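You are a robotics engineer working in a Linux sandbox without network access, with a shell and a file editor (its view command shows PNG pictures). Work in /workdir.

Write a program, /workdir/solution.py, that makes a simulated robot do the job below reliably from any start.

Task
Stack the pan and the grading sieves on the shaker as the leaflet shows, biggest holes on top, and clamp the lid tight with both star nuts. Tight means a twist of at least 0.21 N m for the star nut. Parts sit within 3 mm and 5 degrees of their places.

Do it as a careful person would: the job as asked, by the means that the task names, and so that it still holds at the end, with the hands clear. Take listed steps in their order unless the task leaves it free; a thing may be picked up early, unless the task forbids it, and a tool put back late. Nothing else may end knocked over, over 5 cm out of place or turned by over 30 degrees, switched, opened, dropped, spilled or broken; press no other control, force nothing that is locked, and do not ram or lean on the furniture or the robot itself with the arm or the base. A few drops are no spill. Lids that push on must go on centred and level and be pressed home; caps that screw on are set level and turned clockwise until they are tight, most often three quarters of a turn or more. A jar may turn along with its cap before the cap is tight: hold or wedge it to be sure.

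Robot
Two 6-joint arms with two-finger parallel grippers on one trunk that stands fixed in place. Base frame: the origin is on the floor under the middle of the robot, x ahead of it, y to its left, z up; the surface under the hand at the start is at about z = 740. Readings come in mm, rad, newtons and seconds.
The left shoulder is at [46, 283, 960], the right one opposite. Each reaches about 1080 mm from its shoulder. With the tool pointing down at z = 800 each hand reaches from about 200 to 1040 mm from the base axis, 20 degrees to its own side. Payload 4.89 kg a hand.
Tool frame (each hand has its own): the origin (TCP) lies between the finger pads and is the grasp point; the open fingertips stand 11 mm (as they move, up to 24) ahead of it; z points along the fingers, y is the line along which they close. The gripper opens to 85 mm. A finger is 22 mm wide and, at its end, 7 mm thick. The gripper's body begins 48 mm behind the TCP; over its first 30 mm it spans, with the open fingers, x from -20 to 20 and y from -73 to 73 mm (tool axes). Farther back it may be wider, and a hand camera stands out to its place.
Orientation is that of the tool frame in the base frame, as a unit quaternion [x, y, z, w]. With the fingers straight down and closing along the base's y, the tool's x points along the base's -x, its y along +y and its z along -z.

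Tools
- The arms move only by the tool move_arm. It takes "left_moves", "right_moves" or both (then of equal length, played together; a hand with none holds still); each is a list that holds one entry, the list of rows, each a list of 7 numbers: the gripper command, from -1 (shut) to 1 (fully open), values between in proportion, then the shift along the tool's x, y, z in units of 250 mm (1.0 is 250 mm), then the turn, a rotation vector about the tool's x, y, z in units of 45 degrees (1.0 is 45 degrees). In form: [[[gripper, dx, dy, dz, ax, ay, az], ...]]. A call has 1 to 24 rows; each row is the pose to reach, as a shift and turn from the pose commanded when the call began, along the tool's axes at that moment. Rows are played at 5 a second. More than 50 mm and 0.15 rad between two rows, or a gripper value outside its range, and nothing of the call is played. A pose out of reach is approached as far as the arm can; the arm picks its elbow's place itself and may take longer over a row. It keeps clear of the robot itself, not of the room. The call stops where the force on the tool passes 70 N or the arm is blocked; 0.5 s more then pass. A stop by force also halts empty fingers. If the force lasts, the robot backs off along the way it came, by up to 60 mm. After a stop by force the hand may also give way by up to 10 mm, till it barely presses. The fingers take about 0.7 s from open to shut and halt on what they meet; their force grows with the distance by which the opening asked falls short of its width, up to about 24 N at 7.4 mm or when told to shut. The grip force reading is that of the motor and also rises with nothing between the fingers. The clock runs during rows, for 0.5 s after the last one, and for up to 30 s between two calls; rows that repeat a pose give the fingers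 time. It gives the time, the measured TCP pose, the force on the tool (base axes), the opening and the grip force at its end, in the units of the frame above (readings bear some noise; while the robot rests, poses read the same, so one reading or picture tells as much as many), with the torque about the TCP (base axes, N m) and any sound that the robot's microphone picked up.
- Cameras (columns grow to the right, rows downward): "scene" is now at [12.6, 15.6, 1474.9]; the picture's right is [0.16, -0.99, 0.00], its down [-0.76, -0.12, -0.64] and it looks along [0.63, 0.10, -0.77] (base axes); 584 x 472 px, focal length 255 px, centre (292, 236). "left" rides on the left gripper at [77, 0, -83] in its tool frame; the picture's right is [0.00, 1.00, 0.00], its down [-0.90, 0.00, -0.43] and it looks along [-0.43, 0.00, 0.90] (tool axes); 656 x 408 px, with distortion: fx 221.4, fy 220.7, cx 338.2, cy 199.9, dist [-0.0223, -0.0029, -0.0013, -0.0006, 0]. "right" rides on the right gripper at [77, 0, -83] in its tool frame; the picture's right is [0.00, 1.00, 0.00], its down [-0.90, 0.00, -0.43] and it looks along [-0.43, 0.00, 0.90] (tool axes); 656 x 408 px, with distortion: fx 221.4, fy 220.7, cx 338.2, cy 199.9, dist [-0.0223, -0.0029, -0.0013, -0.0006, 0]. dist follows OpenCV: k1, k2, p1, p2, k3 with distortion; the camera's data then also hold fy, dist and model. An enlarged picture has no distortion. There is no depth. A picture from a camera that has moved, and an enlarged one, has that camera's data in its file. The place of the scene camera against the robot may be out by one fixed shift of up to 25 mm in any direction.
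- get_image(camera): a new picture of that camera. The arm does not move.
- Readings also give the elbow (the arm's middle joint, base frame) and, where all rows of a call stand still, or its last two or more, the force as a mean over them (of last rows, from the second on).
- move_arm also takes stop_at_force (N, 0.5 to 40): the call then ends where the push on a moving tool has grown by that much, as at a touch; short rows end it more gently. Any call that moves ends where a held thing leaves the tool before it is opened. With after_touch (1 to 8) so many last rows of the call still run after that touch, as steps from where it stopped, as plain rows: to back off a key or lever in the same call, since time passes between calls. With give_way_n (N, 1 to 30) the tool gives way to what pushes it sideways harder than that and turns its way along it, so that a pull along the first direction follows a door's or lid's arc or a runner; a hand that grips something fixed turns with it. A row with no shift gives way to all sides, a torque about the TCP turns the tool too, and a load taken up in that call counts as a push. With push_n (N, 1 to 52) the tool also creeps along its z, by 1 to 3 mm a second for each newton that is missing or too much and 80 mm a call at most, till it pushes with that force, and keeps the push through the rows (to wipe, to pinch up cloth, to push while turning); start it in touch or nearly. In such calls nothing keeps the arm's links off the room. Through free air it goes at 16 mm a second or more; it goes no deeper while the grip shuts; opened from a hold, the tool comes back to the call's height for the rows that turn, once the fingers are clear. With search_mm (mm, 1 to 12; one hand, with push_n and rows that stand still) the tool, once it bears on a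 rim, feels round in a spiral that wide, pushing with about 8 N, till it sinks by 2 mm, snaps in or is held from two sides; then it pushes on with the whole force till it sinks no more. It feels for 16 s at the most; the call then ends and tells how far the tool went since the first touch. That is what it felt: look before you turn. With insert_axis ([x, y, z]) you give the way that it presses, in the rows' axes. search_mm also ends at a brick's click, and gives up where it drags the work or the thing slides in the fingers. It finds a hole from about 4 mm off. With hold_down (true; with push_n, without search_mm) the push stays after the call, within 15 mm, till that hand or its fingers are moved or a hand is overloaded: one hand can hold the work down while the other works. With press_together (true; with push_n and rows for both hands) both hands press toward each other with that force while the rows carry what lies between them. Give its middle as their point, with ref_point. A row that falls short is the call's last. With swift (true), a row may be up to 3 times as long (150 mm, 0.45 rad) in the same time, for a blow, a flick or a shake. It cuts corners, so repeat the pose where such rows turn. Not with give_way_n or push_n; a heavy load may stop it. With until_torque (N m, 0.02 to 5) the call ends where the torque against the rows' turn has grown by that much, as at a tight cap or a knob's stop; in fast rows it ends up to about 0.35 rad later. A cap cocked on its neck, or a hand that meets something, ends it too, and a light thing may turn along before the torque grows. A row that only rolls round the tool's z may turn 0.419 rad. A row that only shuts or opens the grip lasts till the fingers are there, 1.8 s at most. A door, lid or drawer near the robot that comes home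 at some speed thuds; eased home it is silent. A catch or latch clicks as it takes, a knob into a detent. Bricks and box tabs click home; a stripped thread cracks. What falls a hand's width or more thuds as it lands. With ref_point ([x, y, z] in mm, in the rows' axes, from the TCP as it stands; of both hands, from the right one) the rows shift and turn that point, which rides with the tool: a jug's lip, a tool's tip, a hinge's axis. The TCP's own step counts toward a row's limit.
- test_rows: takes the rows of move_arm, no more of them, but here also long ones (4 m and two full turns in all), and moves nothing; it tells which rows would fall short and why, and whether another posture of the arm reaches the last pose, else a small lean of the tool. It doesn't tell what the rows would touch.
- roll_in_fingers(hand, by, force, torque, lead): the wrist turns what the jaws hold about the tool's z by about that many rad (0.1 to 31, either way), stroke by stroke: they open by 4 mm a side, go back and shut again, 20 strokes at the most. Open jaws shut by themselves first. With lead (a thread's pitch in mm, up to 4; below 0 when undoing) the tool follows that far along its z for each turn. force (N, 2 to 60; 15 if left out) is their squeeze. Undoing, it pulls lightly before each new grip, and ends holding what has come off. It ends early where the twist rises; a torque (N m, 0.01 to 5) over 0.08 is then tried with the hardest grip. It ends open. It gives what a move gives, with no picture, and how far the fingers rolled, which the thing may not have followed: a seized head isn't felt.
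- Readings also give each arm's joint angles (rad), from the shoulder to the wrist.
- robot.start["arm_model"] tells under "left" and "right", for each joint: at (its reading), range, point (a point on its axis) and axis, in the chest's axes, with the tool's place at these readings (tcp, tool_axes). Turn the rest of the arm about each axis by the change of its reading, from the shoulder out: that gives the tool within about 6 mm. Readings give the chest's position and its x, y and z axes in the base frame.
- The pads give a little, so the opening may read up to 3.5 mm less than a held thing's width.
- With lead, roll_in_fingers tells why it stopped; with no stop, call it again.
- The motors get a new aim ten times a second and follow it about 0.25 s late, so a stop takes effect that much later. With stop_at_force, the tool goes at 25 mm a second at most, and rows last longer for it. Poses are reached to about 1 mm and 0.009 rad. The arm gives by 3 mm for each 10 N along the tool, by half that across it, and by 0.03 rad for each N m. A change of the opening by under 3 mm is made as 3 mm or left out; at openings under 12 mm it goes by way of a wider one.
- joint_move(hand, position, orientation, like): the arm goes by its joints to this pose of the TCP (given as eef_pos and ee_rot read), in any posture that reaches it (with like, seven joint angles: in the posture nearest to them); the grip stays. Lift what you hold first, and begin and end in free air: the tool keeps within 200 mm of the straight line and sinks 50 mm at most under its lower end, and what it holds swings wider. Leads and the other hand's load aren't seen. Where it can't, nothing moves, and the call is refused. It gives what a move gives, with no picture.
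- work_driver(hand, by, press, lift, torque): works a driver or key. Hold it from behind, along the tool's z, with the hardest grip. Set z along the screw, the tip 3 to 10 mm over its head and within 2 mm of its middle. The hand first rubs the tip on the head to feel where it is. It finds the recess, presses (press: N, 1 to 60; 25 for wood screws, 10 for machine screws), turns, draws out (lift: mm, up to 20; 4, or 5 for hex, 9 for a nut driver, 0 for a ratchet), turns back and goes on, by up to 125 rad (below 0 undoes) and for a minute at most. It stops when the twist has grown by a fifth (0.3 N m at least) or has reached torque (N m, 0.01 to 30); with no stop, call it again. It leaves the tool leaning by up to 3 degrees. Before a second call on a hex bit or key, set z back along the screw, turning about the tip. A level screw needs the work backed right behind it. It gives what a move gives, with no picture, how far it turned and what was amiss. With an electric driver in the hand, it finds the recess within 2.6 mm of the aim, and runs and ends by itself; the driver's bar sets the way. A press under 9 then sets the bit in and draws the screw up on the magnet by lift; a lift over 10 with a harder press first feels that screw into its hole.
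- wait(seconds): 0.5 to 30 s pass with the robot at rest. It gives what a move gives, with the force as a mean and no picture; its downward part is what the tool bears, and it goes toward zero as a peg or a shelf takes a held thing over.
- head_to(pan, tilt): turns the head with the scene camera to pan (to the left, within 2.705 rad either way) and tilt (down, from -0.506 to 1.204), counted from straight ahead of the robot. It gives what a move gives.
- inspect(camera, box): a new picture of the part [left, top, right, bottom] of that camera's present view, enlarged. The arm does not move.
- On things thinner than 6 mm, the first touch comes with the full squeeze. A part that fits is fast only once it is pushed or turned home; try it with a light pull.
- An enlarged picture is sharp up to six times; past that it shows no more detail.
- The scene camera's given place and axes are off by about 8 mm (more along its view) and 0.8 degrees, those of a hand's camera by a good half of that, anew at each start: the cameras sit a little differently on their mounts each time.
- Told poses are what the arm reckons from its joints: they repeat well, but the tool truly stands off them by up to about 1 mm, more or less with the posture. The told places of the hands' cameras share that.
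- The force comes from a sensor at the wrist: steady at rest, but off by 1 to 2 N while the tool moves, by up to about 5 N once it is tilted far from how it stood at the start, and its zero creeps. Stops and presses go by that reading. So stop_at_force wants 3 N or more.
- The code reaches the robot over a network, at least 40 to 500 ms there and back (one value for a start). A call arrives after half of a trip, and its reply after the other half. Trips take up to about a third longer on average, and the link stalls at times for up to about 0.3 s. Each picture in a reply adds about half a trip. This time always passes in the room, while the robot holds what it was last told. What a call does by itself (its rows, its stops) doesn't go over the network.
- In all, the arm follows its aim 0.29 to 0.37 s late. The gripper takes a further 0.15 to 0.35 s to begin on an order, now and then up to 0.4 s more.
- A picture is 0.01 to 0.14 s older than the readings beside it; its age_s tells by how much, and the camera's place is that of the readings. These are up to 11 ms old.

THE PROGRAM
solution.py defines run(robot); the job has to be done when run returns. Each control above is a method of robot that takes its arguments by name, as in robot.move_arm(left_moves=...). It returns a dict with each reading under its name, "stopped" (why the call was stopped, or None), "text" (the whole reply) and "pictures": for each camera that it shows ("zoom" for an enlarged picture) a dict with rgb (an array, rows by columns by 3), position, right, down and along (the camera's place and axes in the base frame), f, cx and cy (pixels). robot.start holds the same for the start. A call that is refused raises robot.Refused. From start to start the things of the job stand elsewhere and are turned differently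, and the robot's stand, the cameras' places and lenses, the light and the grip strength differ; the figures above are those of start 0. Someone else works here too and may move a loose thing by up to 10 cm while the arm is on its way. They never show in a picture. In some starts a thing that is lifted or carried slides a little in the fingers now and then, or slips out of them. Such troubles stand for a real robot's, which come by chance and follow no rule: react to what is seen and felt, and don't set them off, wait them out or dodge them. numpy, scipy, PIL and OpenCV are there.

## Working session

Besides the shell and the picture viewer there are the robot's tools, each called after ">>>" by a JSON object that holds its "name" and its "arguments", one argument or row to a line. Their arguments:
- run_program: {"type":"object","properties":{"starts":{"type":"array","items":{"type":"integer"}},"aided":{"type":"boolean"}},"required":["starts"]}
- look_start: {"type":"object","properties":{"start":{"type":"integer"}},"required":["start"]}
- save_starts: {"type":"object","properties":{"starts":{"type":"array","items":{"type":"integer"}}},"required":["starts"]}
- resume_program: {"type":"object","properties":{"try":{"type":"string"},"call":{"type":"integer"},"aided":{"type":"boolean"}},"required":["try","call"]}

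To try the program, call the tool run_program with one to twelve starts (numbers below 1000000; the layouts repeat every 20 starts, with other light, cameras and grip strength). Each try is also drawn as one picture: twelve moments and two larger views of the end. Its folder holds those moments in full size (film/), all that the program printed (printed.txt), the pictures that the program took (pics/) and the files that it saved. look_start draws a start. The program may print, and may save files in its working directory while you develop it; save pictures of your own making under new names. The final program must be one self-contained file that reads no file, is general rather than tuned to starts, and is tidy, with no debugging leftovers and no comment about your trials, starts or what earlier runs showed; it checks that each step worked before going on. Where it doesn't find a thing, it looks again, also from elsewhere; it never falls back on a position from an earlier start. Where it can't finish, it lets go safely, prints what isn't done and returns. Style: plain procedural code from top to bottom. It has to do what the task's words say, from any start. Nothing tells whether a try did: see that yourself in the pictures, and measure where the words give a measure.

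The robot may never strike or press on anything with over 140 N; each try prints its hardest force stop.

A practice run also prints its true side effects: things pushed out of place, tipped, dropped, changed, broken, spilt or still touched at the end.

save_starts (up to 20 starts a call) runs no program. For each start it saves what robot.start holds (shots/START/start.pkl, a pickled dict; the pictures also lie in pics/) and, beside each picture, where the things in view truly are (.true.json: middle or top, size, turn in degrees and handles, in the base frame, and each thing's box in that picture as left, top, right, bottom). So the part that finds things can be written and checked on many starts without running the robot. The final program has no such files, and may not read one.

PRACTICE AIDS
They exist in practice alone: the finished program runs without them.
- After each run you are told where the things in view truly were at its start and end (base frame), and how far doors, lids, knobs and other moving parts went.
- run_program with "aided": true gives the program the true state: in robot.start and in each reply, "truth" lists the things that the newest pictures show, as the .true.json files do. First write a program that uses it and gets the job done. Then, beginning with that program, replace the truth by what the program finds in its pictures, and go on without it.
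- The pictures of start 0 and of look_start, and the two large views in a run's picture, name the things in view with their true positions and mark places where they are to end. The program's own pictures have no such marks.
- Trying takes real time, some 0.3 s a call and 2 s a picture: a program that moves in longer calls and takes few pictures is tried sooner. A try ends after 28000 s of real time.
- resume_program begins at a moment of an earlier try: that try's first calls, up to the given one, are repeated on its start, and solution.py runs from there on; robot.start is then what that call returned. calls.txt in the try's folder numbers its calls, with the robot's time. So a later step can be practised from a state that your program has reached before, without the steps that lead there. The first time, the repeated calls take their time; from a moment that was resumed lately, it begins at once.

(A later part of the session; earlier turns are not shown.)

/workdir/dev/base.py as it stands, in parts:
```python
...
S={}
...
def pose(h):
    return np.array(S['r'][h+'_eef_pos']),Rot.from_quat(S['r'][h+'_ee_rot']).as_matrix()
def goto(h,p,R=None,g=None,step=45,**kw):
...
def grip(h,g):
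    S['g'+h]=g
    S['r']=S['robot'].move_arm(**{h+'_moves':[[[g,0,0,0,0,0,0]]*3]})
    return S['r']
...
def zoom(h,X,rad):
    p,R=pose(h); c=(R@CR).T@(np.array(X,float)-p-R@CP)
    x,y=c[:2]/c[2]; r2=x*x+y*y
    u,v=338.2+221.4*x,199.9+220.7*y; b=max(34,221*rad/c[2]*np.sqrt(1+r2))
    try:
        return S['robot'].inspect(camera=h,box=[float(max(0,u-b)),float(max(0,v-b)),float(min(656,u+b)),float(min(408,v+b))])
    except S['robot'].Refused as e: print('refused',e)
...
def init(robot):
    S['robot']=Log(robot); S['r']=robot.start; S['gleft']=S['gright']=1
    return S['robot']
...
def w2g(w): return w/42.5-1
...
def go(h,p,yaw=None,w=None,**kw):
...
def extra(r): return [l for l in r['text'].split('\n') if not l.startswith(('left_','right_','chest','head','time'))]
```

```bash
cd /workdir; cut -c1-250 runs/007*/printed.txt | grep -v '^down\|^above\|^STOPPED' | sed 's/stopped in row.*line, as far along.*/TOUCH/'
```

```text
touch 3 240.4 [672.7, 19.6, 1006.9] [1.0, -0.002, -0.001, -0.001] F [-0.2, 0.2, 0.8] T [-0.04, -0.04, 0.0] w 30.4 23.6 stopped in row 7 (right hand): the force on the tool changed by as much as was asked; the commanded pose now lies on the row's line
up 242.4 [672.5, 19.6, 1011.6] [1.0, -0.002, -0.001, -0.001] F [0.0, -0.1, 0.1] T [0.01, -0.01, 0.01] w 30.4 24.1 None
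touch 2 247.5 [670.9, 20.2, 1005.8] [1.0, -0.002, 0.003, -0.002] F [-0.5, 0.4, 0.6] T [-0.03, 0.01, 0.02] w 30.4 23.4 stopped in row 8 (right hand): the force on the tool changed by as much as was asked; the commanded pose now lies on the row's line,
up 249.5 [671.1, 20.4, 1011.8] [1.0, -0.002, 0.003, -0.002] F [-0.3, 0.3, -0.1] T [-0.02, -0.06, 0.01] w 30.4 24.1 None
touch 1.5 254.5 [672.1, 20.6, 1006.9] [1.0, 0.003, -0.001, -0.001] F [-0.2, -0.1, 1.3] T [0.01, -0.02, 0.03] w 30.4 23.6 stopped in row 8 (right hand): the force on the tool changed by as much as was asked; the commanded pose now lies on the row's li
up 256.5 [671.9, 20.5, 1012.0] [1.0, 0.003, -0.001, -0.001] F [-0.2, 0.1, 0.1] T [0.0, -0.04, 0.01] w 30.4 24.1 None
touch 1 261.7 [670.8, 20.3, 1005.5] [1.0, 0.002, -0.001, 0.002] F [-0.6, 0.2, 0.8] T [-0.03, -0.04, 0.02] w 30.4 23.8 stopped in row 8 (right hand): the force on the tool changed by as much as was asked; the commanded pose now lies on the row's line,
up 263.7 [670.5, 20.2, 1012.2] [1.0, 0.002, 0.0, 0.002] F [-0.1, 0.3, -0.2] T [-0.05, -0.02, 0.0] w 30.4 24.2 None
touch 0 269.8 [669.5, 19.6, 999.5] [1.0, 0.002, -0.001, 0.002] F [0.0, -0.5, 0.5] T [0.02, 0.0, 0.02] w 30.4 24.3 stopped in row 12 (right hand): the force on the tool changed by as much as was asked; the commanded pose now lies on the row's line, as
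push 271.8 [669.5, 19.6, 999.4] [1.0, 0.002, -0.001, 0.002] F [-0.1, -0.3, 4.7] T [0.0, 0.03, 0.01] w 30.4 23.6 None
[('clamp', [670.0, 90.0, 973.0], -90.0, 0, [952.0, 993.0]), ('star ', [670.0, 20.0, 987.0], -180.0, 0, [977.0, 997.0])]
turn 5.24 275.9 [669.8, 19.3, 998.4] [0.866, 0.501, 0.0, 0.001] F [0.5, -0.3, 3.1] T [0.05, 0.03, 0.06] w 30.4 23.6 None
[('clamp', [670.0, 90.0, 973.0], -90.0, 0, [952.0, 993.0]), ('star ', [670.0, 20.0, 986.0], -120.0, 0, [976.0, 996.0])]
pull 278.1 [669.8, 19.3, 998.4] [0.865, 0.502, 0.0, 0.001] F [-0.4, -0.3, -0.7] T [0.03, 0.04, 0.01] w 30.4 23.7 stopped in row 4 (right hand): the force on the tool changed by as much as was asked; the commanded pose now lies on the row's line, as f
turn -5.24 283.3 [669.7, 19.7, 998.4] [1.0, 0.004, 0.001, 0.0] F [-0.2, -0.1, 0.2] T [0.01, -0.03, 0.01] w 42.4 0.1 None
grip 286.8 [670.5, 19.7, 998.9] [1.0, 0.003, 0.001, 0.001] F [-0.2, -1.0, 0.6] T [-0.09, -0.04, 0.01] w 30.4 23.5 None
turn 5.24 291.4 [670.1, 20.0, 997.5] [0.864, 0.504, 0.0, 0.0] F [-0.1, -0.2, 0.6] T [-0.01, -0.06, 0.05] w 30.4 23.8 None
[('clamp', [670.0, 90.0, 973.0], -90.0, 0, [952.0, 993.0]), ('star ', [670.0, 20.0, 985.0], -60.0, 0, [975.0, 995.0])]
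turn -5.24 296.9 [669.8, 19.9, 997.5] [1.0, 0.003, 0.001, 0.002] F [0.0, 0.4, 0.4] T [-0.05, 0.0, 0.02] w 42.4 0.0 None
grip 300.1 [669.9, 19.8, 997.6] [1.0, 0.002, 0.001, 0.002] F [0.0, 0.1, 0.6] T [-0.08, 0.0, 0.01] w 30.4 23.4 None
turn 5.24 305.6 [669.9, 19.4, 996.8] [0.864, 0.504, 0.002, 0.001] F [-0.5, 0.2, 0.4] T [-0.04, -0.07, 0.06] w 30.4 23.9 None
[('clamp', [670.0, 90.0, 973.0], -90.0, 0, [952.0, 993.0]), ('star ', [670.0, 20.0, 984.0], 1.0, 0, [974.0, 994.0])]
turn -5.24 311.1 [670.2, 19.7, 996.9] [1.0, 0.003, -0.001, 0.001] F [-0.4, 0.0, 0.8] T [-0.01, -0.06, 0.01] w 42.4 0.1 None
grip 314.6 [670.2, 19.4, 996.9] [1.0, 0.003, -0.001, -0.001] F [-0.1, -1.5, 0.6] T [-0.05, -0.05, 0.02] w 30.4 24.0 None
turn 5.24 319.2 [670.1, 19.8, 995.7] [0.866, 0.501, -0.001, 0.001] F [-0.1, -3.6, 1.3] T [-0.03, 0.11, 0.05] w 30.4 23.4 None
[('clamp', [670.0, 90.0, 973.0], -90.0, 0, [952.0, 993.0]), ('star ', [670.0, 20.0, 983.0], 60.0, 0, [973.0, 993.0])]
turn -5.24 324.6 [669.9, 20.5, 995.7] [1.0, 0.003, 0.001, 0.0] F [0.0, -0.3, 0.3] T [0.05, 0.01, 0.02] w 42.4 0.0 None
grip 328.1 [670.0, 19.7, 995.9] [1.0, 0.003, 0.001, 0.0] F [0.0, 0.2, 0.8] T [0.03, -0.05, 0.01] w 30.4 24.2 None
turn 5.24 332.3 [670.0, 19.8, 994.9] [0.865, 0.502, 0.001, 0.0] F [0.3, -0.3, 0.8] T [0.03, -0.02, 0.05] w 30.4 23.8 None
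[('clamp', [670.0, 90.0, 973.0], -90.0, 0, [952.0, 993.0]), ('star ', [670.0, 20.0, 982.0], 120.0, 0, [972.0, 992.0])]
turn -5.24 337.8 [670.1, 19.8, 994.1] [1.0, 0.004, 0.0, 0.001] F [-0.3, -0.1, 0.2] T [0.03, -0.05, 0.01] w 42.4 0.0 None
grip 341.2 [670.1, 19.6, 994.2] [1.0, 0.003, -0.001, -0.003] F [-0.1, -1.2, 0.6] T [-0.03, -0.04, 0.02] w 30.4 23.3 None
turn 5.24 346.2 [670.4, 19.7, 993.3] [0.865, 0.501, 0.0, -0.003] F [-0.1, -0.2, 0.4] T [-0.03, -0.03, 0.06] w 30.4 23.8 None
[('clamp', [670.0, 90.0, 973.0], -90.0, 0, [952.0, 993.0]), ('star ', [670.0, 20.0, 981.0], -180.0, 0, [971.0, 991.0])]
REACH [827, 9, 1030]
nut grip 377.2 [826.5, 9.0, 765.2] [0.32, 0.947, -0.003, -0.003] F [-0.4, 0.0, 0.7] T [0.0, -0.05, 0.0] w 30.4 23.9 None
nut above 389.6 [670.2, 160.7, 1014.0] [0.939, -0.344, 0.0, 0.001] F [-0.2, -0.4, 0.5] T [0.06, -0.03, 0.0] w 30.4 23.7 None
touch 392.1 [670.1, 160.0, 1009.4] [0.939, -0.344, 0.001, 0.001] F [1.3, -0.4, 1.5] T [-0.05, 0.11, -0.02] w 30.4 24.5 stopped in row 8 (left hand): the force on the tool changed by as much as was asked; the commanded pose now lies on the row's line,
turn 5.24 395.9 [670.5, 159.7, 1003.1] [0.985, 0.172, 0.002, 0.001] F [1.2, -4.0, -1.9] T [0.07, 0.07, 0.03] w 30.4 23.6 None
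[('clamp', [670.0, 90.0, 973.0], -90.0, 0, [952.0, 993.0]), ('star ', [670.0, 20.0, 981.0], 179.0, 0, [971.0, 991.0]), ('star ', [670.0, 160.0, 987.0], 140.0, 0, [977.0, 997.0])]
turn -5.24 401.6 [670.1, 160.4, 1003.8] [0.939, -0.344, 0.0, 0.002] F [0.4, 0.0, 1.2] T [0.01, 0.07, -0.02] w 42.4 0.1 None
grip 405.2 [669.7, 159.5, 1003.9] [0.939, -0.344, -0.002, 0.0] F [-1.8, -1.5, 0.9] T [-0.13, 0.04, 0.0] w 30.4 23.9 None
turn 5.24 409.9 [669.4, 159.3, 1002.9] [0.985, 0.171, 0.001, 0.001] F [-2.4, -2.6, 0.6] T [-0.25, 0.01, 0.03] w 30.4 23.7 None
[('clamp', [670.0, 90.0, 973.0], -90.0, 0, [952.0, 993.0]), ('star ', [670.0, 20.0, 981.0], 179.0, 0, [971.0, 991.0]), ('star ', [670.0, 160.0, 986.0], -160.0, 0, [976.0, 996.0])]
turn -5.24 415.6 [670.2, 160.2, 1003.0] [0.939, -0.343, -0.002, -0.003] F [0.2, 0.1, 0.7] T [0.01, 0.05, 0.0] w 42.4 0.1 None
grip 418.8 [669.9, 159.3, 1003.0] [0.94, -0.342, 0.004, 0.0] F [-0.1, -0.7, 0.6] T [-0.09, 0.14, 0.01] w 30.4 23.8 None
turn 5.24 422.2 [670.1, 159.6, 1002.0] [0.985, 0.173, 0.003, 0.0] F [0.3, -0.5, 0.4] T [0.01, 0.04, 0.04] w 30.4 23.9 None
[('clamp', [670.0, 90.0, 973.0], -90.0, 0, [952.0, 993.0]), ('star ', [670.0, 20.0, 981.0], 179.0, 0, [971.0, 991.0]), ('star ', [670.0, 160.0, 985.0], -100.0, 0, [975.0, 995.0])]
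turn -5.24 427.9 [670.2, 159.7, 1002.1] [0.94, -0.341, 0.001, -0.001] F [0.6, -0.1, 1.0] T [0.02, 0.09, -0.02] w 42.9 0.0 None
grip 432.1 [669.8, 159.5, 1002.0] [0.94, -0.342, 0.003, 0.002] F [-1.2, -0.8, 1.2] T [-0.1, 0.05, 0.0] w 30.4 23.4 None
turn 5.24 436.7 [669.8, 159.3, 1001.0] [0.985, 0.171, 0.002, 0.001] F [1.5, -3.4, 0.6] T [0.0, 0.07, 0.02] w 30.4 23.4 None
[('clamp', [670.0, 90.0, 973.0], -90.0, 0, [952.0, 993.0]), ('star ', [670.0, 20.0, 981.0], 179.0, 0, [971.0, 991.0]), ('star ', [670.0, 160.0, 984.0], -41.0, 0, [974.0, 994.0])]
turn -5.24 442.2 [669.6, 160.3, 1000.9] [0.94, -0.341, 0.002, 0.002] F [0.3, 0.0, 0.5] T [0.01, 0.06, 0.0] w 42.4 0.0 None
grip 445.4 [669.8, 159.2, 1000.9] [0.94, -0.341, -0.001, 0.0] F [-1.8, -1.7, 0.9] T [-0.04, 0.11, 0.03] w 30.4 23.9 None
turn 5.24 448.8 [669.7, 159.3, 1000.0] [0.985, 0.174, 0.001, 0.001] F [-3.1, 0.5, 0.4] T [-0.1, 0.04, 0.03] w 30.4 23.8 None
[('clamp', [670.0, 90.0, 973.0], -90.0, 0, [952.0, 993.0]), ('star ', [670.0, 20.0, 981.0], 179.0, 0, [971.0, 991.0]), ('star ', [670.0, 160.0, 983.0], 19.0, 0, [973.0, 993.0])]
turn -5.24 454.5 [670.2, 159.6, 1000.1] [0.94, -0.341, -0.001, 0.0] F [0.1, 0.0, 0.7] T [0.01, 0.05, 0.0] w 42.9 0.2 None
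grip 458.2 [669.5, 159.6, 1000.4] [0.939, -0.343, -0.001, 0.0] F [-1.5, -1.5, 1.0] T [-0.13, 0.13, 0.0] w 30.4 24.2 None
turn 5.24 462.0 [669.4, 159.1, 999.3] [0.985, 0.17, 0.0, 0.001] F [-1.2, -3.3, 3.8] T [0.16, 0.18, 0.03] w 30.4 23.5 None
[('clamp', [670.0, 90.0, 973.0], -90.0, 0, [952.0, 993.0]), ('star ', [670.0, 20.0, 981.0], 179.0, 0, [971.0, 991.0]), ('star ', [670.0, 160.0, 982.0], 79.0, 0, [972.0, 992.0])]
turn -5.24 468.1 [670.4, 160.3, 998.6] [0.94, -0.341, -0.003, -0.001] F [0.8, 0.1, 0.2] T [0.01, 0.13, -0.01] w 41.6 0.0 None
calls 110
```

```bash
cd /workdir; tail -2 runs/007*/calls.txt; head -2 runs/007*/calls.txt; cat dev/base.py > solution.py; cat >> solution.py <<'EOF'
def tr(robot,h='right'):
    r=robot.get_image(camera=h); print([(t['centre'][2],t['yaw'],t['tilt'],t['foot_top_z']) for t in r['truth'] if t['centre'][2]>950])
def turn(robot,h,a,dz,step=.41,hold=0,**kw):
    n=int(np.ceil(abs(a)/step)); rows=[[S['g'+h],0,0,dz*(k+1)/n/250,0,0,a*(k+1)/n/(np.pi/4)] for k in range(n)]
    r=S['r']=robot.move_arm(**{h+'_moves':[rows+[rows[-1]]*hold]},**kw); print('turn %.2f'%a,r['time_s'],r[h+'_eef_pos'][2],r[h+'_joint angles'][6],r[h+'_ft_force'],r[h+'_ft_torque'][2],r[h+'_width'],(r['stopped'] or '')[:70]); return r
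def run(robot):
    robot=init(robot); S['gright']=S['gleft']=w2g(42); park={'left':[450,480,1050],'right':[450,-480,1050]}
    for h,c in (('left',[670,160]),('right',[670,20])):
        if h=='right':
            go(h,[*c,1050],180); go(h,[*c,1025]); go(h,[*c,997],stop_at_force=5)
        turn(robot,h,0.01,0,hold=3)
        for i in range(5):
            grip(h,-1); r=turn(robot,h,5.236,1.04,step=.25,until_torque=0.05); tr(robot,h)
            if r['stopped']: break
            grip(h,w2g(42)); turn(robot,h,-5.236,0)
        grip(h,w2g(42)); turn(robot,h,-1.047,0); zoom(h,[*c,985],25)
        if h=='left':
            p,R=pose(h); goto(h,p+[0,0,50]); tr(robot,h); go(h,park[h],0)
    for h,c in (('right',[670,20]),('left',[670,160])):
        if h=='left':
            go(h,[*c,1050],60); go(h,[*c,1025]); go(h,[*c,996],stop_at_force=5)
        turn(robot,h,0.01,0,hold=3); grip(h,-1)
        for i in range(16):
            r=turn(robot,h,0.06,0,hold=2)
            if r[h+'_ft_torque'][2]>0.5: break
        print(extra(r)); tr(robot,h)
        grip(h,w2g(42)); p,R=pose(h); goto(h,p+[0,0,50]); tr(robot,h); zoom(h,[670,90,985],85); go(h,park[h],0)
EOF
```

```text
214 464.7 s move_arm
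215 468.1 s move_arm
1 2.6 s move_arm
2 6.2 s move_arm
```

>>> {"name": "resume_program", "arguments": {
  "try": "007_start0",
  "call": 215,
  "aided": true
}}

```text
start 0: the program ran to its end; ended at 613 s after 83 calls; force stops 0; side effects: none; picture: runs/008_start0/film.png
truly, at the start (base frame, mm): catch pan middle [524.0, -284.0, 757.0], turned 66.0 degrees; grading sieve middle [818.0, 119.0, 757.0], turned 83.0 degrees; grading sieve middle [563.0, -63.0, 757.0], turned 108.0 degrees; grading sieve middle [378.0, 386.0, 757.0], turned 173.0 degrees; grading sieve middle [732.0, -218.0, 757.0], turned 21.0 degrees; grading sieve middle [506.0, 179.0, 757.0], turned 75.0 degrees; clamp lid middle [723.0, 331.0, 760.0], turned -17.0 degrees; star nut middle [809.0, -45.0, 750.0], turned -9.0 degrees; star nut middle [827.0, 9.0, 750.0], turned -97.0 degrees
truly, at the end (base frame, mm): catch pan middle [670.0, 90.0, 802.0], turned 65.0 degrees; grading sieve middle [671.0, 90.0, 830.0], turned 172.0 degrees; grading sieve middle [671.0, 90.0, 858.0], turned 108.0 degrees; grading sieve middle [670.0, 89.0, 886.0], turned 175.0 degrees; grading sieve middle [670.0, 90.0, 914.0], turned 18.0 degrees; grading sieve middle [671.0, 90.0, 942.0], turned 76.0 degrees; clamp lid middle [671.0, 90.0, 973.0], turned -90.0 degrees; star nut middle [670.0, 20.0, 980.0], turned 168.0 degrees; star nut middle [670.0, 160.0, 980.0], turned -168.0 degrees
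0.2, 0.6] 0.02 42.4 
turn 0.01 538.5 995.9 -3.049 [-0.2, 0.2, 0.5] 0.0 42.4 
turn 0.06 541.7 996.0 -2.991 [2.7, -2.0, 0.4] 0.03 31.2 
turn 0.06 543.1 996.0 -2.936 [2.9, -2.1, 0.3] 0.03 31.2 
turn 0.06 544.5 996.0 -2.869 [2.5, -2.7, 0.8] 0.04 31.2 
turn 0.06 546.0 995.9 -2.81 [2.4, -2.1, 0.1] 0.06 31.2 
turn 0.06 547.4 995.9 -2.752 [2.7, -1.2, 0.4] 0.04 31.2 
turn 0.06 548.8 995.9 -2.69 [2.9, -2.0, 0.4] 0.05 31.2 
turn 0.06 550.2 995.9 -2.632 [2.7, -2.1, 0.6] 0.03 31.2 
turn 0.06 551.6 995.9 -2.573 [2.6, -2.2, 0.3] 0.05 31.2 
turn 0.06 553.1 995.9 -2.512 [2.5, -2.2, 0.2] 0.04 31.2 
turn 0.06 554.5 995.9 -2.456 [2.5, -2.1, 0.4] 0.06 31.2 
turn 0.06 555.9 995.8 -2.395 [2.8, -1.5, 0.8] 0.05 31.2 
turn 0.06 557.3 995.8 -2.33 [2.6, -1.6, 0.4] 0.07 31.2 
turn 0.06 558.7 995.8 -2.272 [-0.4, -5.1, 0.5] 0.05 31.2 
turn 0.06 560.1 995.8 -2.215 [2.3, -4.5, 0.5] 0.07 31.2 
turn 0.06 561.5 995.8 -2.15 [-0.4, -5.5, 0.9] 0.08 31.2 
turn 0.06 563.0 995.8 -2.091 [-0.7, -6.0, 0.8] 0.08 31.2 
["right joints allow a turn about the tool's z of: [5.061, -0.873]"]
[(973.0, -90.0, 0, [952.0, 994.0]), (980.0, 168.0, 0, [969.0, 990.0]), (980.0, -113.0, 0, [970.0, 991.0])]
[(973.0, -90.0, 0, [952.0, 994.0]), (980.0, 168.0, 0, [969.0, 990.0]), (980.0, -113.0, 0, [970.0, 991.0])]
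turn 0.01 581.0 995.9 1.246 [0.2, -0.2, 1.0] 0.0 41.9 
turn 0.06 584.2 996.0 1.183 [-0.6, 3.2, 1.3] 0.03 31.2 
turn 0.06 585.6 996.0 1.126 [-0.5, 3.1, 0.8] 0.03 31.2 
turn 0.06 587.1 996.0 1.061 [-0.4, 3.5, 0.7] 0.03 31.2 
turn 0.06 588.5 996.0 1.004 [-0.3, 3.2, 1.0] 0.02 31.2 
turn 0.06 589.9 995.9 0.944 [0.7, 0.1, 0.7] 0.04 31.2 
turn 0.06 591.4 995.9 0.883 [0.8, -0.3, 1.1] 0.03 31.2 
turn 0.06 592.8 995.9 0.827 [0.6, -0.1, 0.9] 0.02 31.2 
turn 0.06 594.2 995.9 0.763 [0.5, -0.8, 0.9] 0.03 31.2 
turn 0.06 595.6 995.9 0.705 [0.6, -0.4, 1.1] 0.03 31.2 
turn 0.06 597.0 995.9 0.644 [0.6, 0.2, 0.8] 0.03 31.2 
turn 0.06 598.4 995.9 0.586 [0.4, -0.3, 0.6] 0.01 31.2 
turn 0.06 599.8 995.9 0.52 [0.1, -0.3, 1.3] 0.04 31.2 
turn 0.06 601.3 995.8 0.464 [0.3, -0.3, 0.8] 0.04 31.2 
turn 0.06 602.7 995.7 0.403 [0.1, -0.6, 1.5] 0.02 31.2 
turn 0.06 604.1 995.7 0.346 [0.1, -0.6, 1.3] 0.03 31.2 
turn 0.06 605.5 995.7 0.284 [0.6, 0.2, 0.9] 0.02 31.2 
["left joints allow a turn about the tool's z of: [3.316, -2.793]"]
[(973.0, -90.0, 0, [952.0, 994.0]), (980.0, 168.0, 0, [969.0, 990.0]), (980.0, -168.0, 0, [970.0, 991.0])]
[(973.0, -90.0, 0, [952.0, 994.0]), (980.0, 168.0, 0, [969.0, 990.0]), (980.0, -168.0, 0, [970.0, 991.0])]
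```

```bash
cd /workdir; cut -c1-170 runs/008*/printed.txt | head -42
```

```text
turn 0.01 470.2 996.6 3.049 [0.2, 0.3, 0.9] 0.0 42.4 
turn 5.24 479.4 995.8 -2.183 [1.4, -4.0, 0.5] 0.0 31.2 
[(973.0, -90.0, 0, [952.0, 993.0]), (981.0, 179.0, 0, [971.0, 991.0]), (981.0, -87.0, 0, [970.0, 991.0])]
turn -5.24 485.3 995.8 3.051 [0.3, 0.3, 0.4] 0.0 41.9 
turn 5.24 488.5 995.7 2.585 [-0.3, -0.2, 0.1] -0.01 31.2 stopped in row 4 (left hand): the torque grew by the amount asked; the
[(973.0, -90.0, 0, [952.0, 993.0]), (981.0, 179.0, 0, [971.0, 991.0]), (980.0, -113.0, 0, [970.0, 991.0])]
turn -1.05 491.8 995.8 3.063 [0.1, -0.2, 0.9] 0.01 41.9 
[(973.0, -90.0, 0, [952.0, 993.0]), (981.0, 179.0, 0, [971.0, 991.0]), (980.0, -113.0, 0, [970.0, 991.0])]
turn 0.01 513.4 996.8 -2.693 [-0.5, 0.1, 0.5] 0.02 42.4 
turn 5.24 524.2 995.8 2.548 [-0.4, -4.0, 0.3] 0.04 30.4 
[(973.0, -90.0, 0, [952.0, 993.0]), (980.0, -121.0, 0, [970.0, 990.0]), (980.0, -113.0, 0, [970.0, 991.0])]
turn -5.24 530.1 995.6 -2.691 [-0.4, 0.4, 0.3] 0.01 42.4 
turn 5.24 533.2 995.8 -2.389 [0.1, -0.5, 0.1] -0.02 30.4 stopped in row 3 (right hand): the torque grew by the amount asked; th
[(973.0, -90.0, 0, [952.0, 994.0]), (980.0, -138.0, 0, [969.0, 990.0]), (980.0, -113.0, 0, [970.0, 991.0])]
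turn -1.05 536.6 995.9 -3.06 [-0.2, 0.2, 0.6] 0.02 42.4 
turn 0.01 538.5 995.9 -3.049 [-0.2, 0.2, 0.5] 0.0 42.4 
turn 0.06 541.7 996.0 -2.991 [2.7, -2.0, 0.4] 0.03 31.2 
turn 0.06 543.1 996.0 -2.936 [2.9, -2.1, 0.3] 0.03 31.2 
turn 0.06 544.5 996.0 -2.869 [2.5, -2.7, 0.8] 0.04 31.2 
turn 0.06 546.0 995.9 -2.81 [2.4, -2.1, 0.1] 0.06 31.2 
turn 0.06 547.4 995.9 -2.752 [2.7, -1.2, 0.4] 0.04 31.2 
turn 0.06 548.8 995.9 -2.69 [2.9, -2.0, 0.4] 0.05 31.2 
turn 0.06 550.2 995.9 -2.632 [2.7, -2.1, 0.6] 0.03 31.2 
turn 0.06 551.6 995.9 -2.573 [2.6, -2.2, 0.3] 0.05 31.2 
turn 0.06 553.1 995.9 -2.512 [2.5, -2.2, 0.2] 0.04 31.2 
turn 0.06 554.5 995.9 -2.456 [2.5, -2.1, 0.4] 0.06 31.2 
turn 0.06 555.9 995.8 -2.395 [2.8, -1.5, 0.8] 0.05 31.2 
turn 0.06 557.3 995.8 -2.33 [2.6, -1.6, 0.4] 0.07 31.2 
turn 0.06 558.7 995.8 -2.272 [-0.4, -5.1, 0.5] 0.05 31.2 
turn 0.06 560.1 995.8 -2.215 [2.3, -4.5, 0.5] 0.07 31.2 
turn 0.06 561.5 995.8 -2.15 [-0.4, -5.5, 0.9] 0.08 31.2 
turn 0.06 563.0 995.8 -2.091 [-0.7, -6.0, 0.8] 0.08 31.2 
["right joints allow a turn about the tool's z of: [5.061, -0.873]"]
[(973.0, -90.0, 0, [952.0, 994.0]), (980.0, 168.0, 0, [969.0, 990.0]), (980.0, -113.0, 0, [970.0, 991.0])]
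[(973.0, -90.0, 0, [952.0, 994.0]), (980.0, 168.0, 0, [969.0, 990.0]), (980.0, -113.0, 0, [970.0, 991.0])]
turn 0.01 581.0 995.9 1.246 [0.2, -0.2, 1.0] 0.0 41.9 
turn 0.06 584.2 996.0 1.183 [-0.6, 3.2, 1.3] 0.03 31.2 
turn 0.06 585.6 996.0 1.126 [-0.5, 3.1, 0.8] 0.03 31.2 
turn 0.06 587.1 996.0 1.061 [-0.4, 3.5, 0.7] 0.03 31.2 
turn 0.06 588.5 996.0 1.004 [-0.3, 3.2, 1.0] 0.02 31.2 
turn 0.06 589.9 995.9 0.944 [0.7, 0.1, 0.7] 0.04 31.2 
turn 0.06 591.4 995.9 0.883 [0.8, -0.3, 1.1] 0.03 31.2 
```

```bash
cd /workdir; python3 - <<'EOF'
s=open('solution.py').read()
i=s.index('def run(robot)')
s=s[:i]+'''def run(robot):
    robot=init(robot); S['gright']=S['gleft']=w2g(42); park={'left':[560,420,1050],'right':[560,-300,1050]}
    def creep(h,lim):
        q=S['r'][h+'_joint angles'][6]; k=0
        grip(h,-1)
        for i in range(40):
            r=turn(robot,h,0.26,0.05,hold=2); k+=1
            if r[h+'_ft_torque'][2]>lim: break
            if k==20: grip(h,w2g(42)); turn(robot,h,-5.236,0); grip(h,-1); k=0
        print(extra(r)); tr(robot,h)
        grip(h,w2g(42)); p,R=pose(h); goto(h,p+[0,0,50]); tr(robot,h); zoom(h,[670,90,985],85); go(h,park[h],90)
    h='left'; grip(h,-1); turn(robot,h,5.236,1.04);grip(h,w2g(42)); turn(robot,h,-5.236,0); creep(h,0.1)
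    h='right'; c=[670,20]; go(h,[*c,1050],180); go(h,[*c,1025]); go(h,[*c,997],stop_at_force=5)
    grip(h,-1); turn(robot,h,5.236,1.04);grip(h,w2g(42)); turn(robot,h,-5.236,0); creep(h,0.32)
    h='left'; c=[670,160]; go(h,[*c,1050],140); go(h,[*c,1025]); go(h,[*c,996],stop_at_force=5); creep(h,0.6)
'''
open('solution.py','w').write(s)
EOF
```

```text
(no output)
```

>>> {"name": "resume_program", "arguments": {
  "try": "007_start0",
  "call": 215,
  "aided": true
}}

```text
start 0: the program ran to its end; ended at 652 s after 111 calls; force stops 0; side effects: none; picture: runs/009_start0/film.png
truly, at the start (base frame, mm): catch pan middle [524.0, -284.0, 757.0], turned 66.0 degrees; grading sieve middle [818.0, 119.0, 757.0], turned 83.0 degrees; grading sieve middle [563.0, -63.0, 757.0], turned 108.0 degrees; grading sieve middle [378.0, 386.0, 757.0], turned 173.0 degrees; grading sieve middle [732.0, -218.0, 757.0], turned 21.0 degrees; grading sieve middle [506.0, 179.0, 757.0], turned 75.0 degrees; clamp lid middle [723.0, 331.0, 760.0], turned -17.0 degrees; star nut middle [809.0, -45.0, 750.0], turned -9.0 degrees; star nut middle [827.0, 9.0, 750.0], turned -97.0 degrees
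truly, at the end (base frame, mm): catch pan middle [670.0, 90.0, 801.0], turned 65.0 degrees; grading sieve middle [671.0, 90.0, 829.0], turned 172.0 degrees; grading sieve middle [670.0, 90.0, 857.0], turned 108.0 degrees; grading sieve middle [670.0, 89.0, 885.0], turned 175.0 degrees; grading sieve middle [670.0, 90.0, 913.0], turned 18.0 degrees; grading sieve middle [670.0, 90.0, 941.0], turned 76.0 degrees; clamp lid middle [670.0, 90.0, 973.0], turned -90.0 degrees; star nut middle [670.0, 20.0, 980.0], turned 170.0 degrees; star nut middle [670.0, 160.0, 980.0], turned -50.0 degrees
 31.7 
turn 0.26 578.6 995.3 1.613 [-3.8, -2.2, 3.3] 0.3 30.4 
turn 0.26 580.0 995.2 1.349 [-2.5, -0.7, 1.6] 0.27 31.7 
turn 0.26 581.4 995.2 1.091 [2.3, 0.6, 1.2] 0.22 30.4 
turn 0.26 582.8 995.1 0.827 [-1.5, 0.9, 2.2] 0.21 31.7 
turn 0.26 584.2 995.1 0.571 [0.5, -0.4, 1.1] 0.3 30.4 
turn 0.26 585.6 995.0 0.305 [-0.7, -0.5, 1.5] 0.3 31.7 
turn 0.26 587.1 994.7 0.045 [1.9, -3.5, 0.7] 0.29 30.4 
turn 0.26 588.5 994.6 -0.213 [0.4, -2.9, 1.7] 0.3 31.7 
turn 0.26 589.9 994.5 -0.471 [0.0, -2.2, 0.8] 0.22 30.7 
turn 0.26 591.4 994.5 -0.733 [-1.7, -3.1, 1.3] 0.28 31.7 
turn 0.26 592.8 994.4 -0.991 [-3.9, -3.7, 2.2] 0.22 30.7 
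turn 0.26 594.2 994.3 -1.253 [-1.5, -3.1, 1.0] 0.27 31.2 
turn 0.26 595.6 994.3 -1.513 [-1.1, -1.6, 0.9] 0.27 30.7 
turn 0.26 597.0 994.1 -1.77 [-3.9, 0.1, 3.1] 0.29 31.2 
turn 0.26 598.4 994.2 -2.035 [2.2, -0.5, 0.8] 0.11 30.7 
turn 0.26 599.8 994.0 -2.293 [0.5, -1.0, 1.2] 0.23 31.2 
turn 0.26 601.3 994.0 -2.555 [1.1, -1.0, 0.9] 0.08 30.7 
turn -5.24 606.6 993.3 2.677 [0.2, 0.1, 0.7] -0.01 41.6 
turn 0.26 609.8 993.5 2.424 [-0.1, -4.7, 0.0] 0.3 31.2 
turn 0.26 611.2 993.5 2.161 [-3.1, -2.5, 2.3] 0.02 30.7 
turn 0.26 612.6 993.4 1.906 [-3.5, -2.0, 0.4] 0.33 31.2 
turn 0.26 614.0 993.4 1.637 [-5.4, -0.9, 2.7] 0.13 30.7 
turn 0.26 615.4 993.3 1.382 [-4.3, -0.7, 1.6] 0.33 31.2 
turn 0.26 616.8 993.5 1.119 [-0.2, 0.5, 1.8] 0.12 30.7 
turn 0.26 618.3 993.3 0.864 [-0.2, -0.1, 1.2] 0.28 31.2 
turn 0.26 619.7 993.2 0.595 [1.2, -0.5, 0.8] -0.03 30.7 
turn 0.26 621.1 993.1 0.344 [1.1, -1.5, 3.3] 0.36 31.2 
turn 0.26 622.5 993.0 0.077 [0.8, -3.5, 0.6] 0.12 30.7 
turn 0.26 623.9 993.0 -0.175 [0.8, -2.9, 0.9] 0.3 31.2 
turn 0.26 625.3 993.0 -0.438 [-1.7, -2.5, 1.5] 0.08 30.7 
turn 0.26 626.8 992.7 -0.693 [-4.2, -1.4, 3.0] 0.32 31.2 
turn 0.26 628.2 992.6 -0.962 [0.2, -1.9, 3.4] 0.2 31.2 
turn 0.26 629.6 992.6 -1.208 [-3.7, -1.7, 3.3] 0.46 30.7 
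turn 0.26 631.0 992.2 -1.473 [-2.1, -1.1, 0.5] 0.23 31.2 
turn 0.26 632.4 992.8 -1.733 [-1.0, 2.5, 3.9] 0.45 30.4 
turn 0.26 633.8 992.8 -1.998 [-0.2, 0.4, 3.2] 0.3 31.2 
turn 0.26 635.2 993.0 -2.255 [1.6, 0.8, 3.3] 0.36 30.4 
turn 0.26 636.7 992.8 -2.52 [0.4, -0.8, 3.8] 0.25 31.2 
turn -5.24 641.9 991.4 2.712 [0.2, -0.3, 0.6] -0.01 42.4 
["left joints allow a turn about the tool's z of: [0.524, -5.585]"]
[(973.0, -90.0, 0, [952.0, 993.0]), (980.0, 170.0, 0, [969.0, 990.0]), (980.0, -50.0, 0, [969.0, 990.0])]
[(973.0, -90.0, 0, [952.0, 993.0]), (980.0, 170.0, 0, [969.0, 990.0]), (980.0, -50.0, 0, [969.0, 990.0])]
```

```bash
cd /workdir; awk '/^turn 0.26/{printf "%s ", $9; next}{print ""; print}' runs/009*/printed.txt | grep . | cut -c1-400
```

```text
turn 5.24 473.8 995.9 -2.176 [1.6, -3.6, 0.2] 0.03 31.2 
turn -5.24 478.9 995.7 3.058 [0.4, -0.1, 0.2] 0.0 42.4 
0.02 0.02 0.03 0.0 -0.02 0.0 0.01 0.03 0.02 0.04 0.02 0.02 0.02 0.02 0.03 0.03 0.04 0.03 0.04 0.06 
turn -5.24 514.7 993.8 3.063 [0.3, 0.3, 0.6] 0.0 41.9 
0.11 
["left joints allow a turn about the tool's z of: [5.76, -0.175]"]
[(973.0, -90.0, 1, [952.0, 995.0]), (981.0, 179.0, 0, [971.0, 991.0]), (979.0, -39.0, 0, [969.0, 990.0])]
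[(973.0, -90.0, 1, [952.0, 995.0]), (981.0, 179.0, 0, [971.0, 991.0]), (979.0, -39.0, 0, [969.0, 990.0])]
turn 5.24 541.8 995.9 2.536 [0.7, -2.6, 0.7] 0.22 30.4 
turn -5.24 547.0 996.1 -2.695 [-0.5, 0.4, 0.3] 0.01 42.4 
0.15 0.2 0.31 0.22 0.44 
["right joints allow a turn about the tool's z of: [4.363, -1.571]"]
[(973.0, -90.0, 0, [952.0, 993.0]), (980.0, 170.0, 0, [969.0, 990.0]), (980.0, -39.0, 0, [969.0, 990.0])]
[(973.0, -90.0, 0, [952.0, 993.0]), (980.0, 170.0, 0, [969.0, 990.0]), (980.0, -39.0, 0, [969.0, 990.0])]
0.25 0.34 0.26 0.3 0.27 0.22 0.21 0.3 0.3 0.29 0.3 0.22 0.28 0.22 0.27 0.27 0.29 0.11 0.23 0.08 
turn -5.24 606.6 993.3 2.677 [0.2, 0.1, 0.7] -0.01 41.6 
0.3 0.02 0.33 0.13 0.33 0.12 0.28 -0.03 0.36 0.12 0.3 0.08 0.32 0.2 0.46 0.23 0.45 0.3 0.36 0.25 
turn -5.24 641.9 991.4 2.712 [0.2, -0.3, 0.6] -0.01 42.4 
["left joints allow a turn about the tool's z of: [0.524, -5.585]"]
[(973.0, -90.0, 0, [952.0, 993.0]), (980.0, 170.0, 0, [969.0, 990.0]), (980.0, -50.0, 0, [969.0, 990.0])]
[(973.0, -90.0, 0, [952.0, 993.0]), (980.0, 170.0, 0, [969.0, 990.0]), (980.0, -50.0, 0, [969.0, 990.0])]
```

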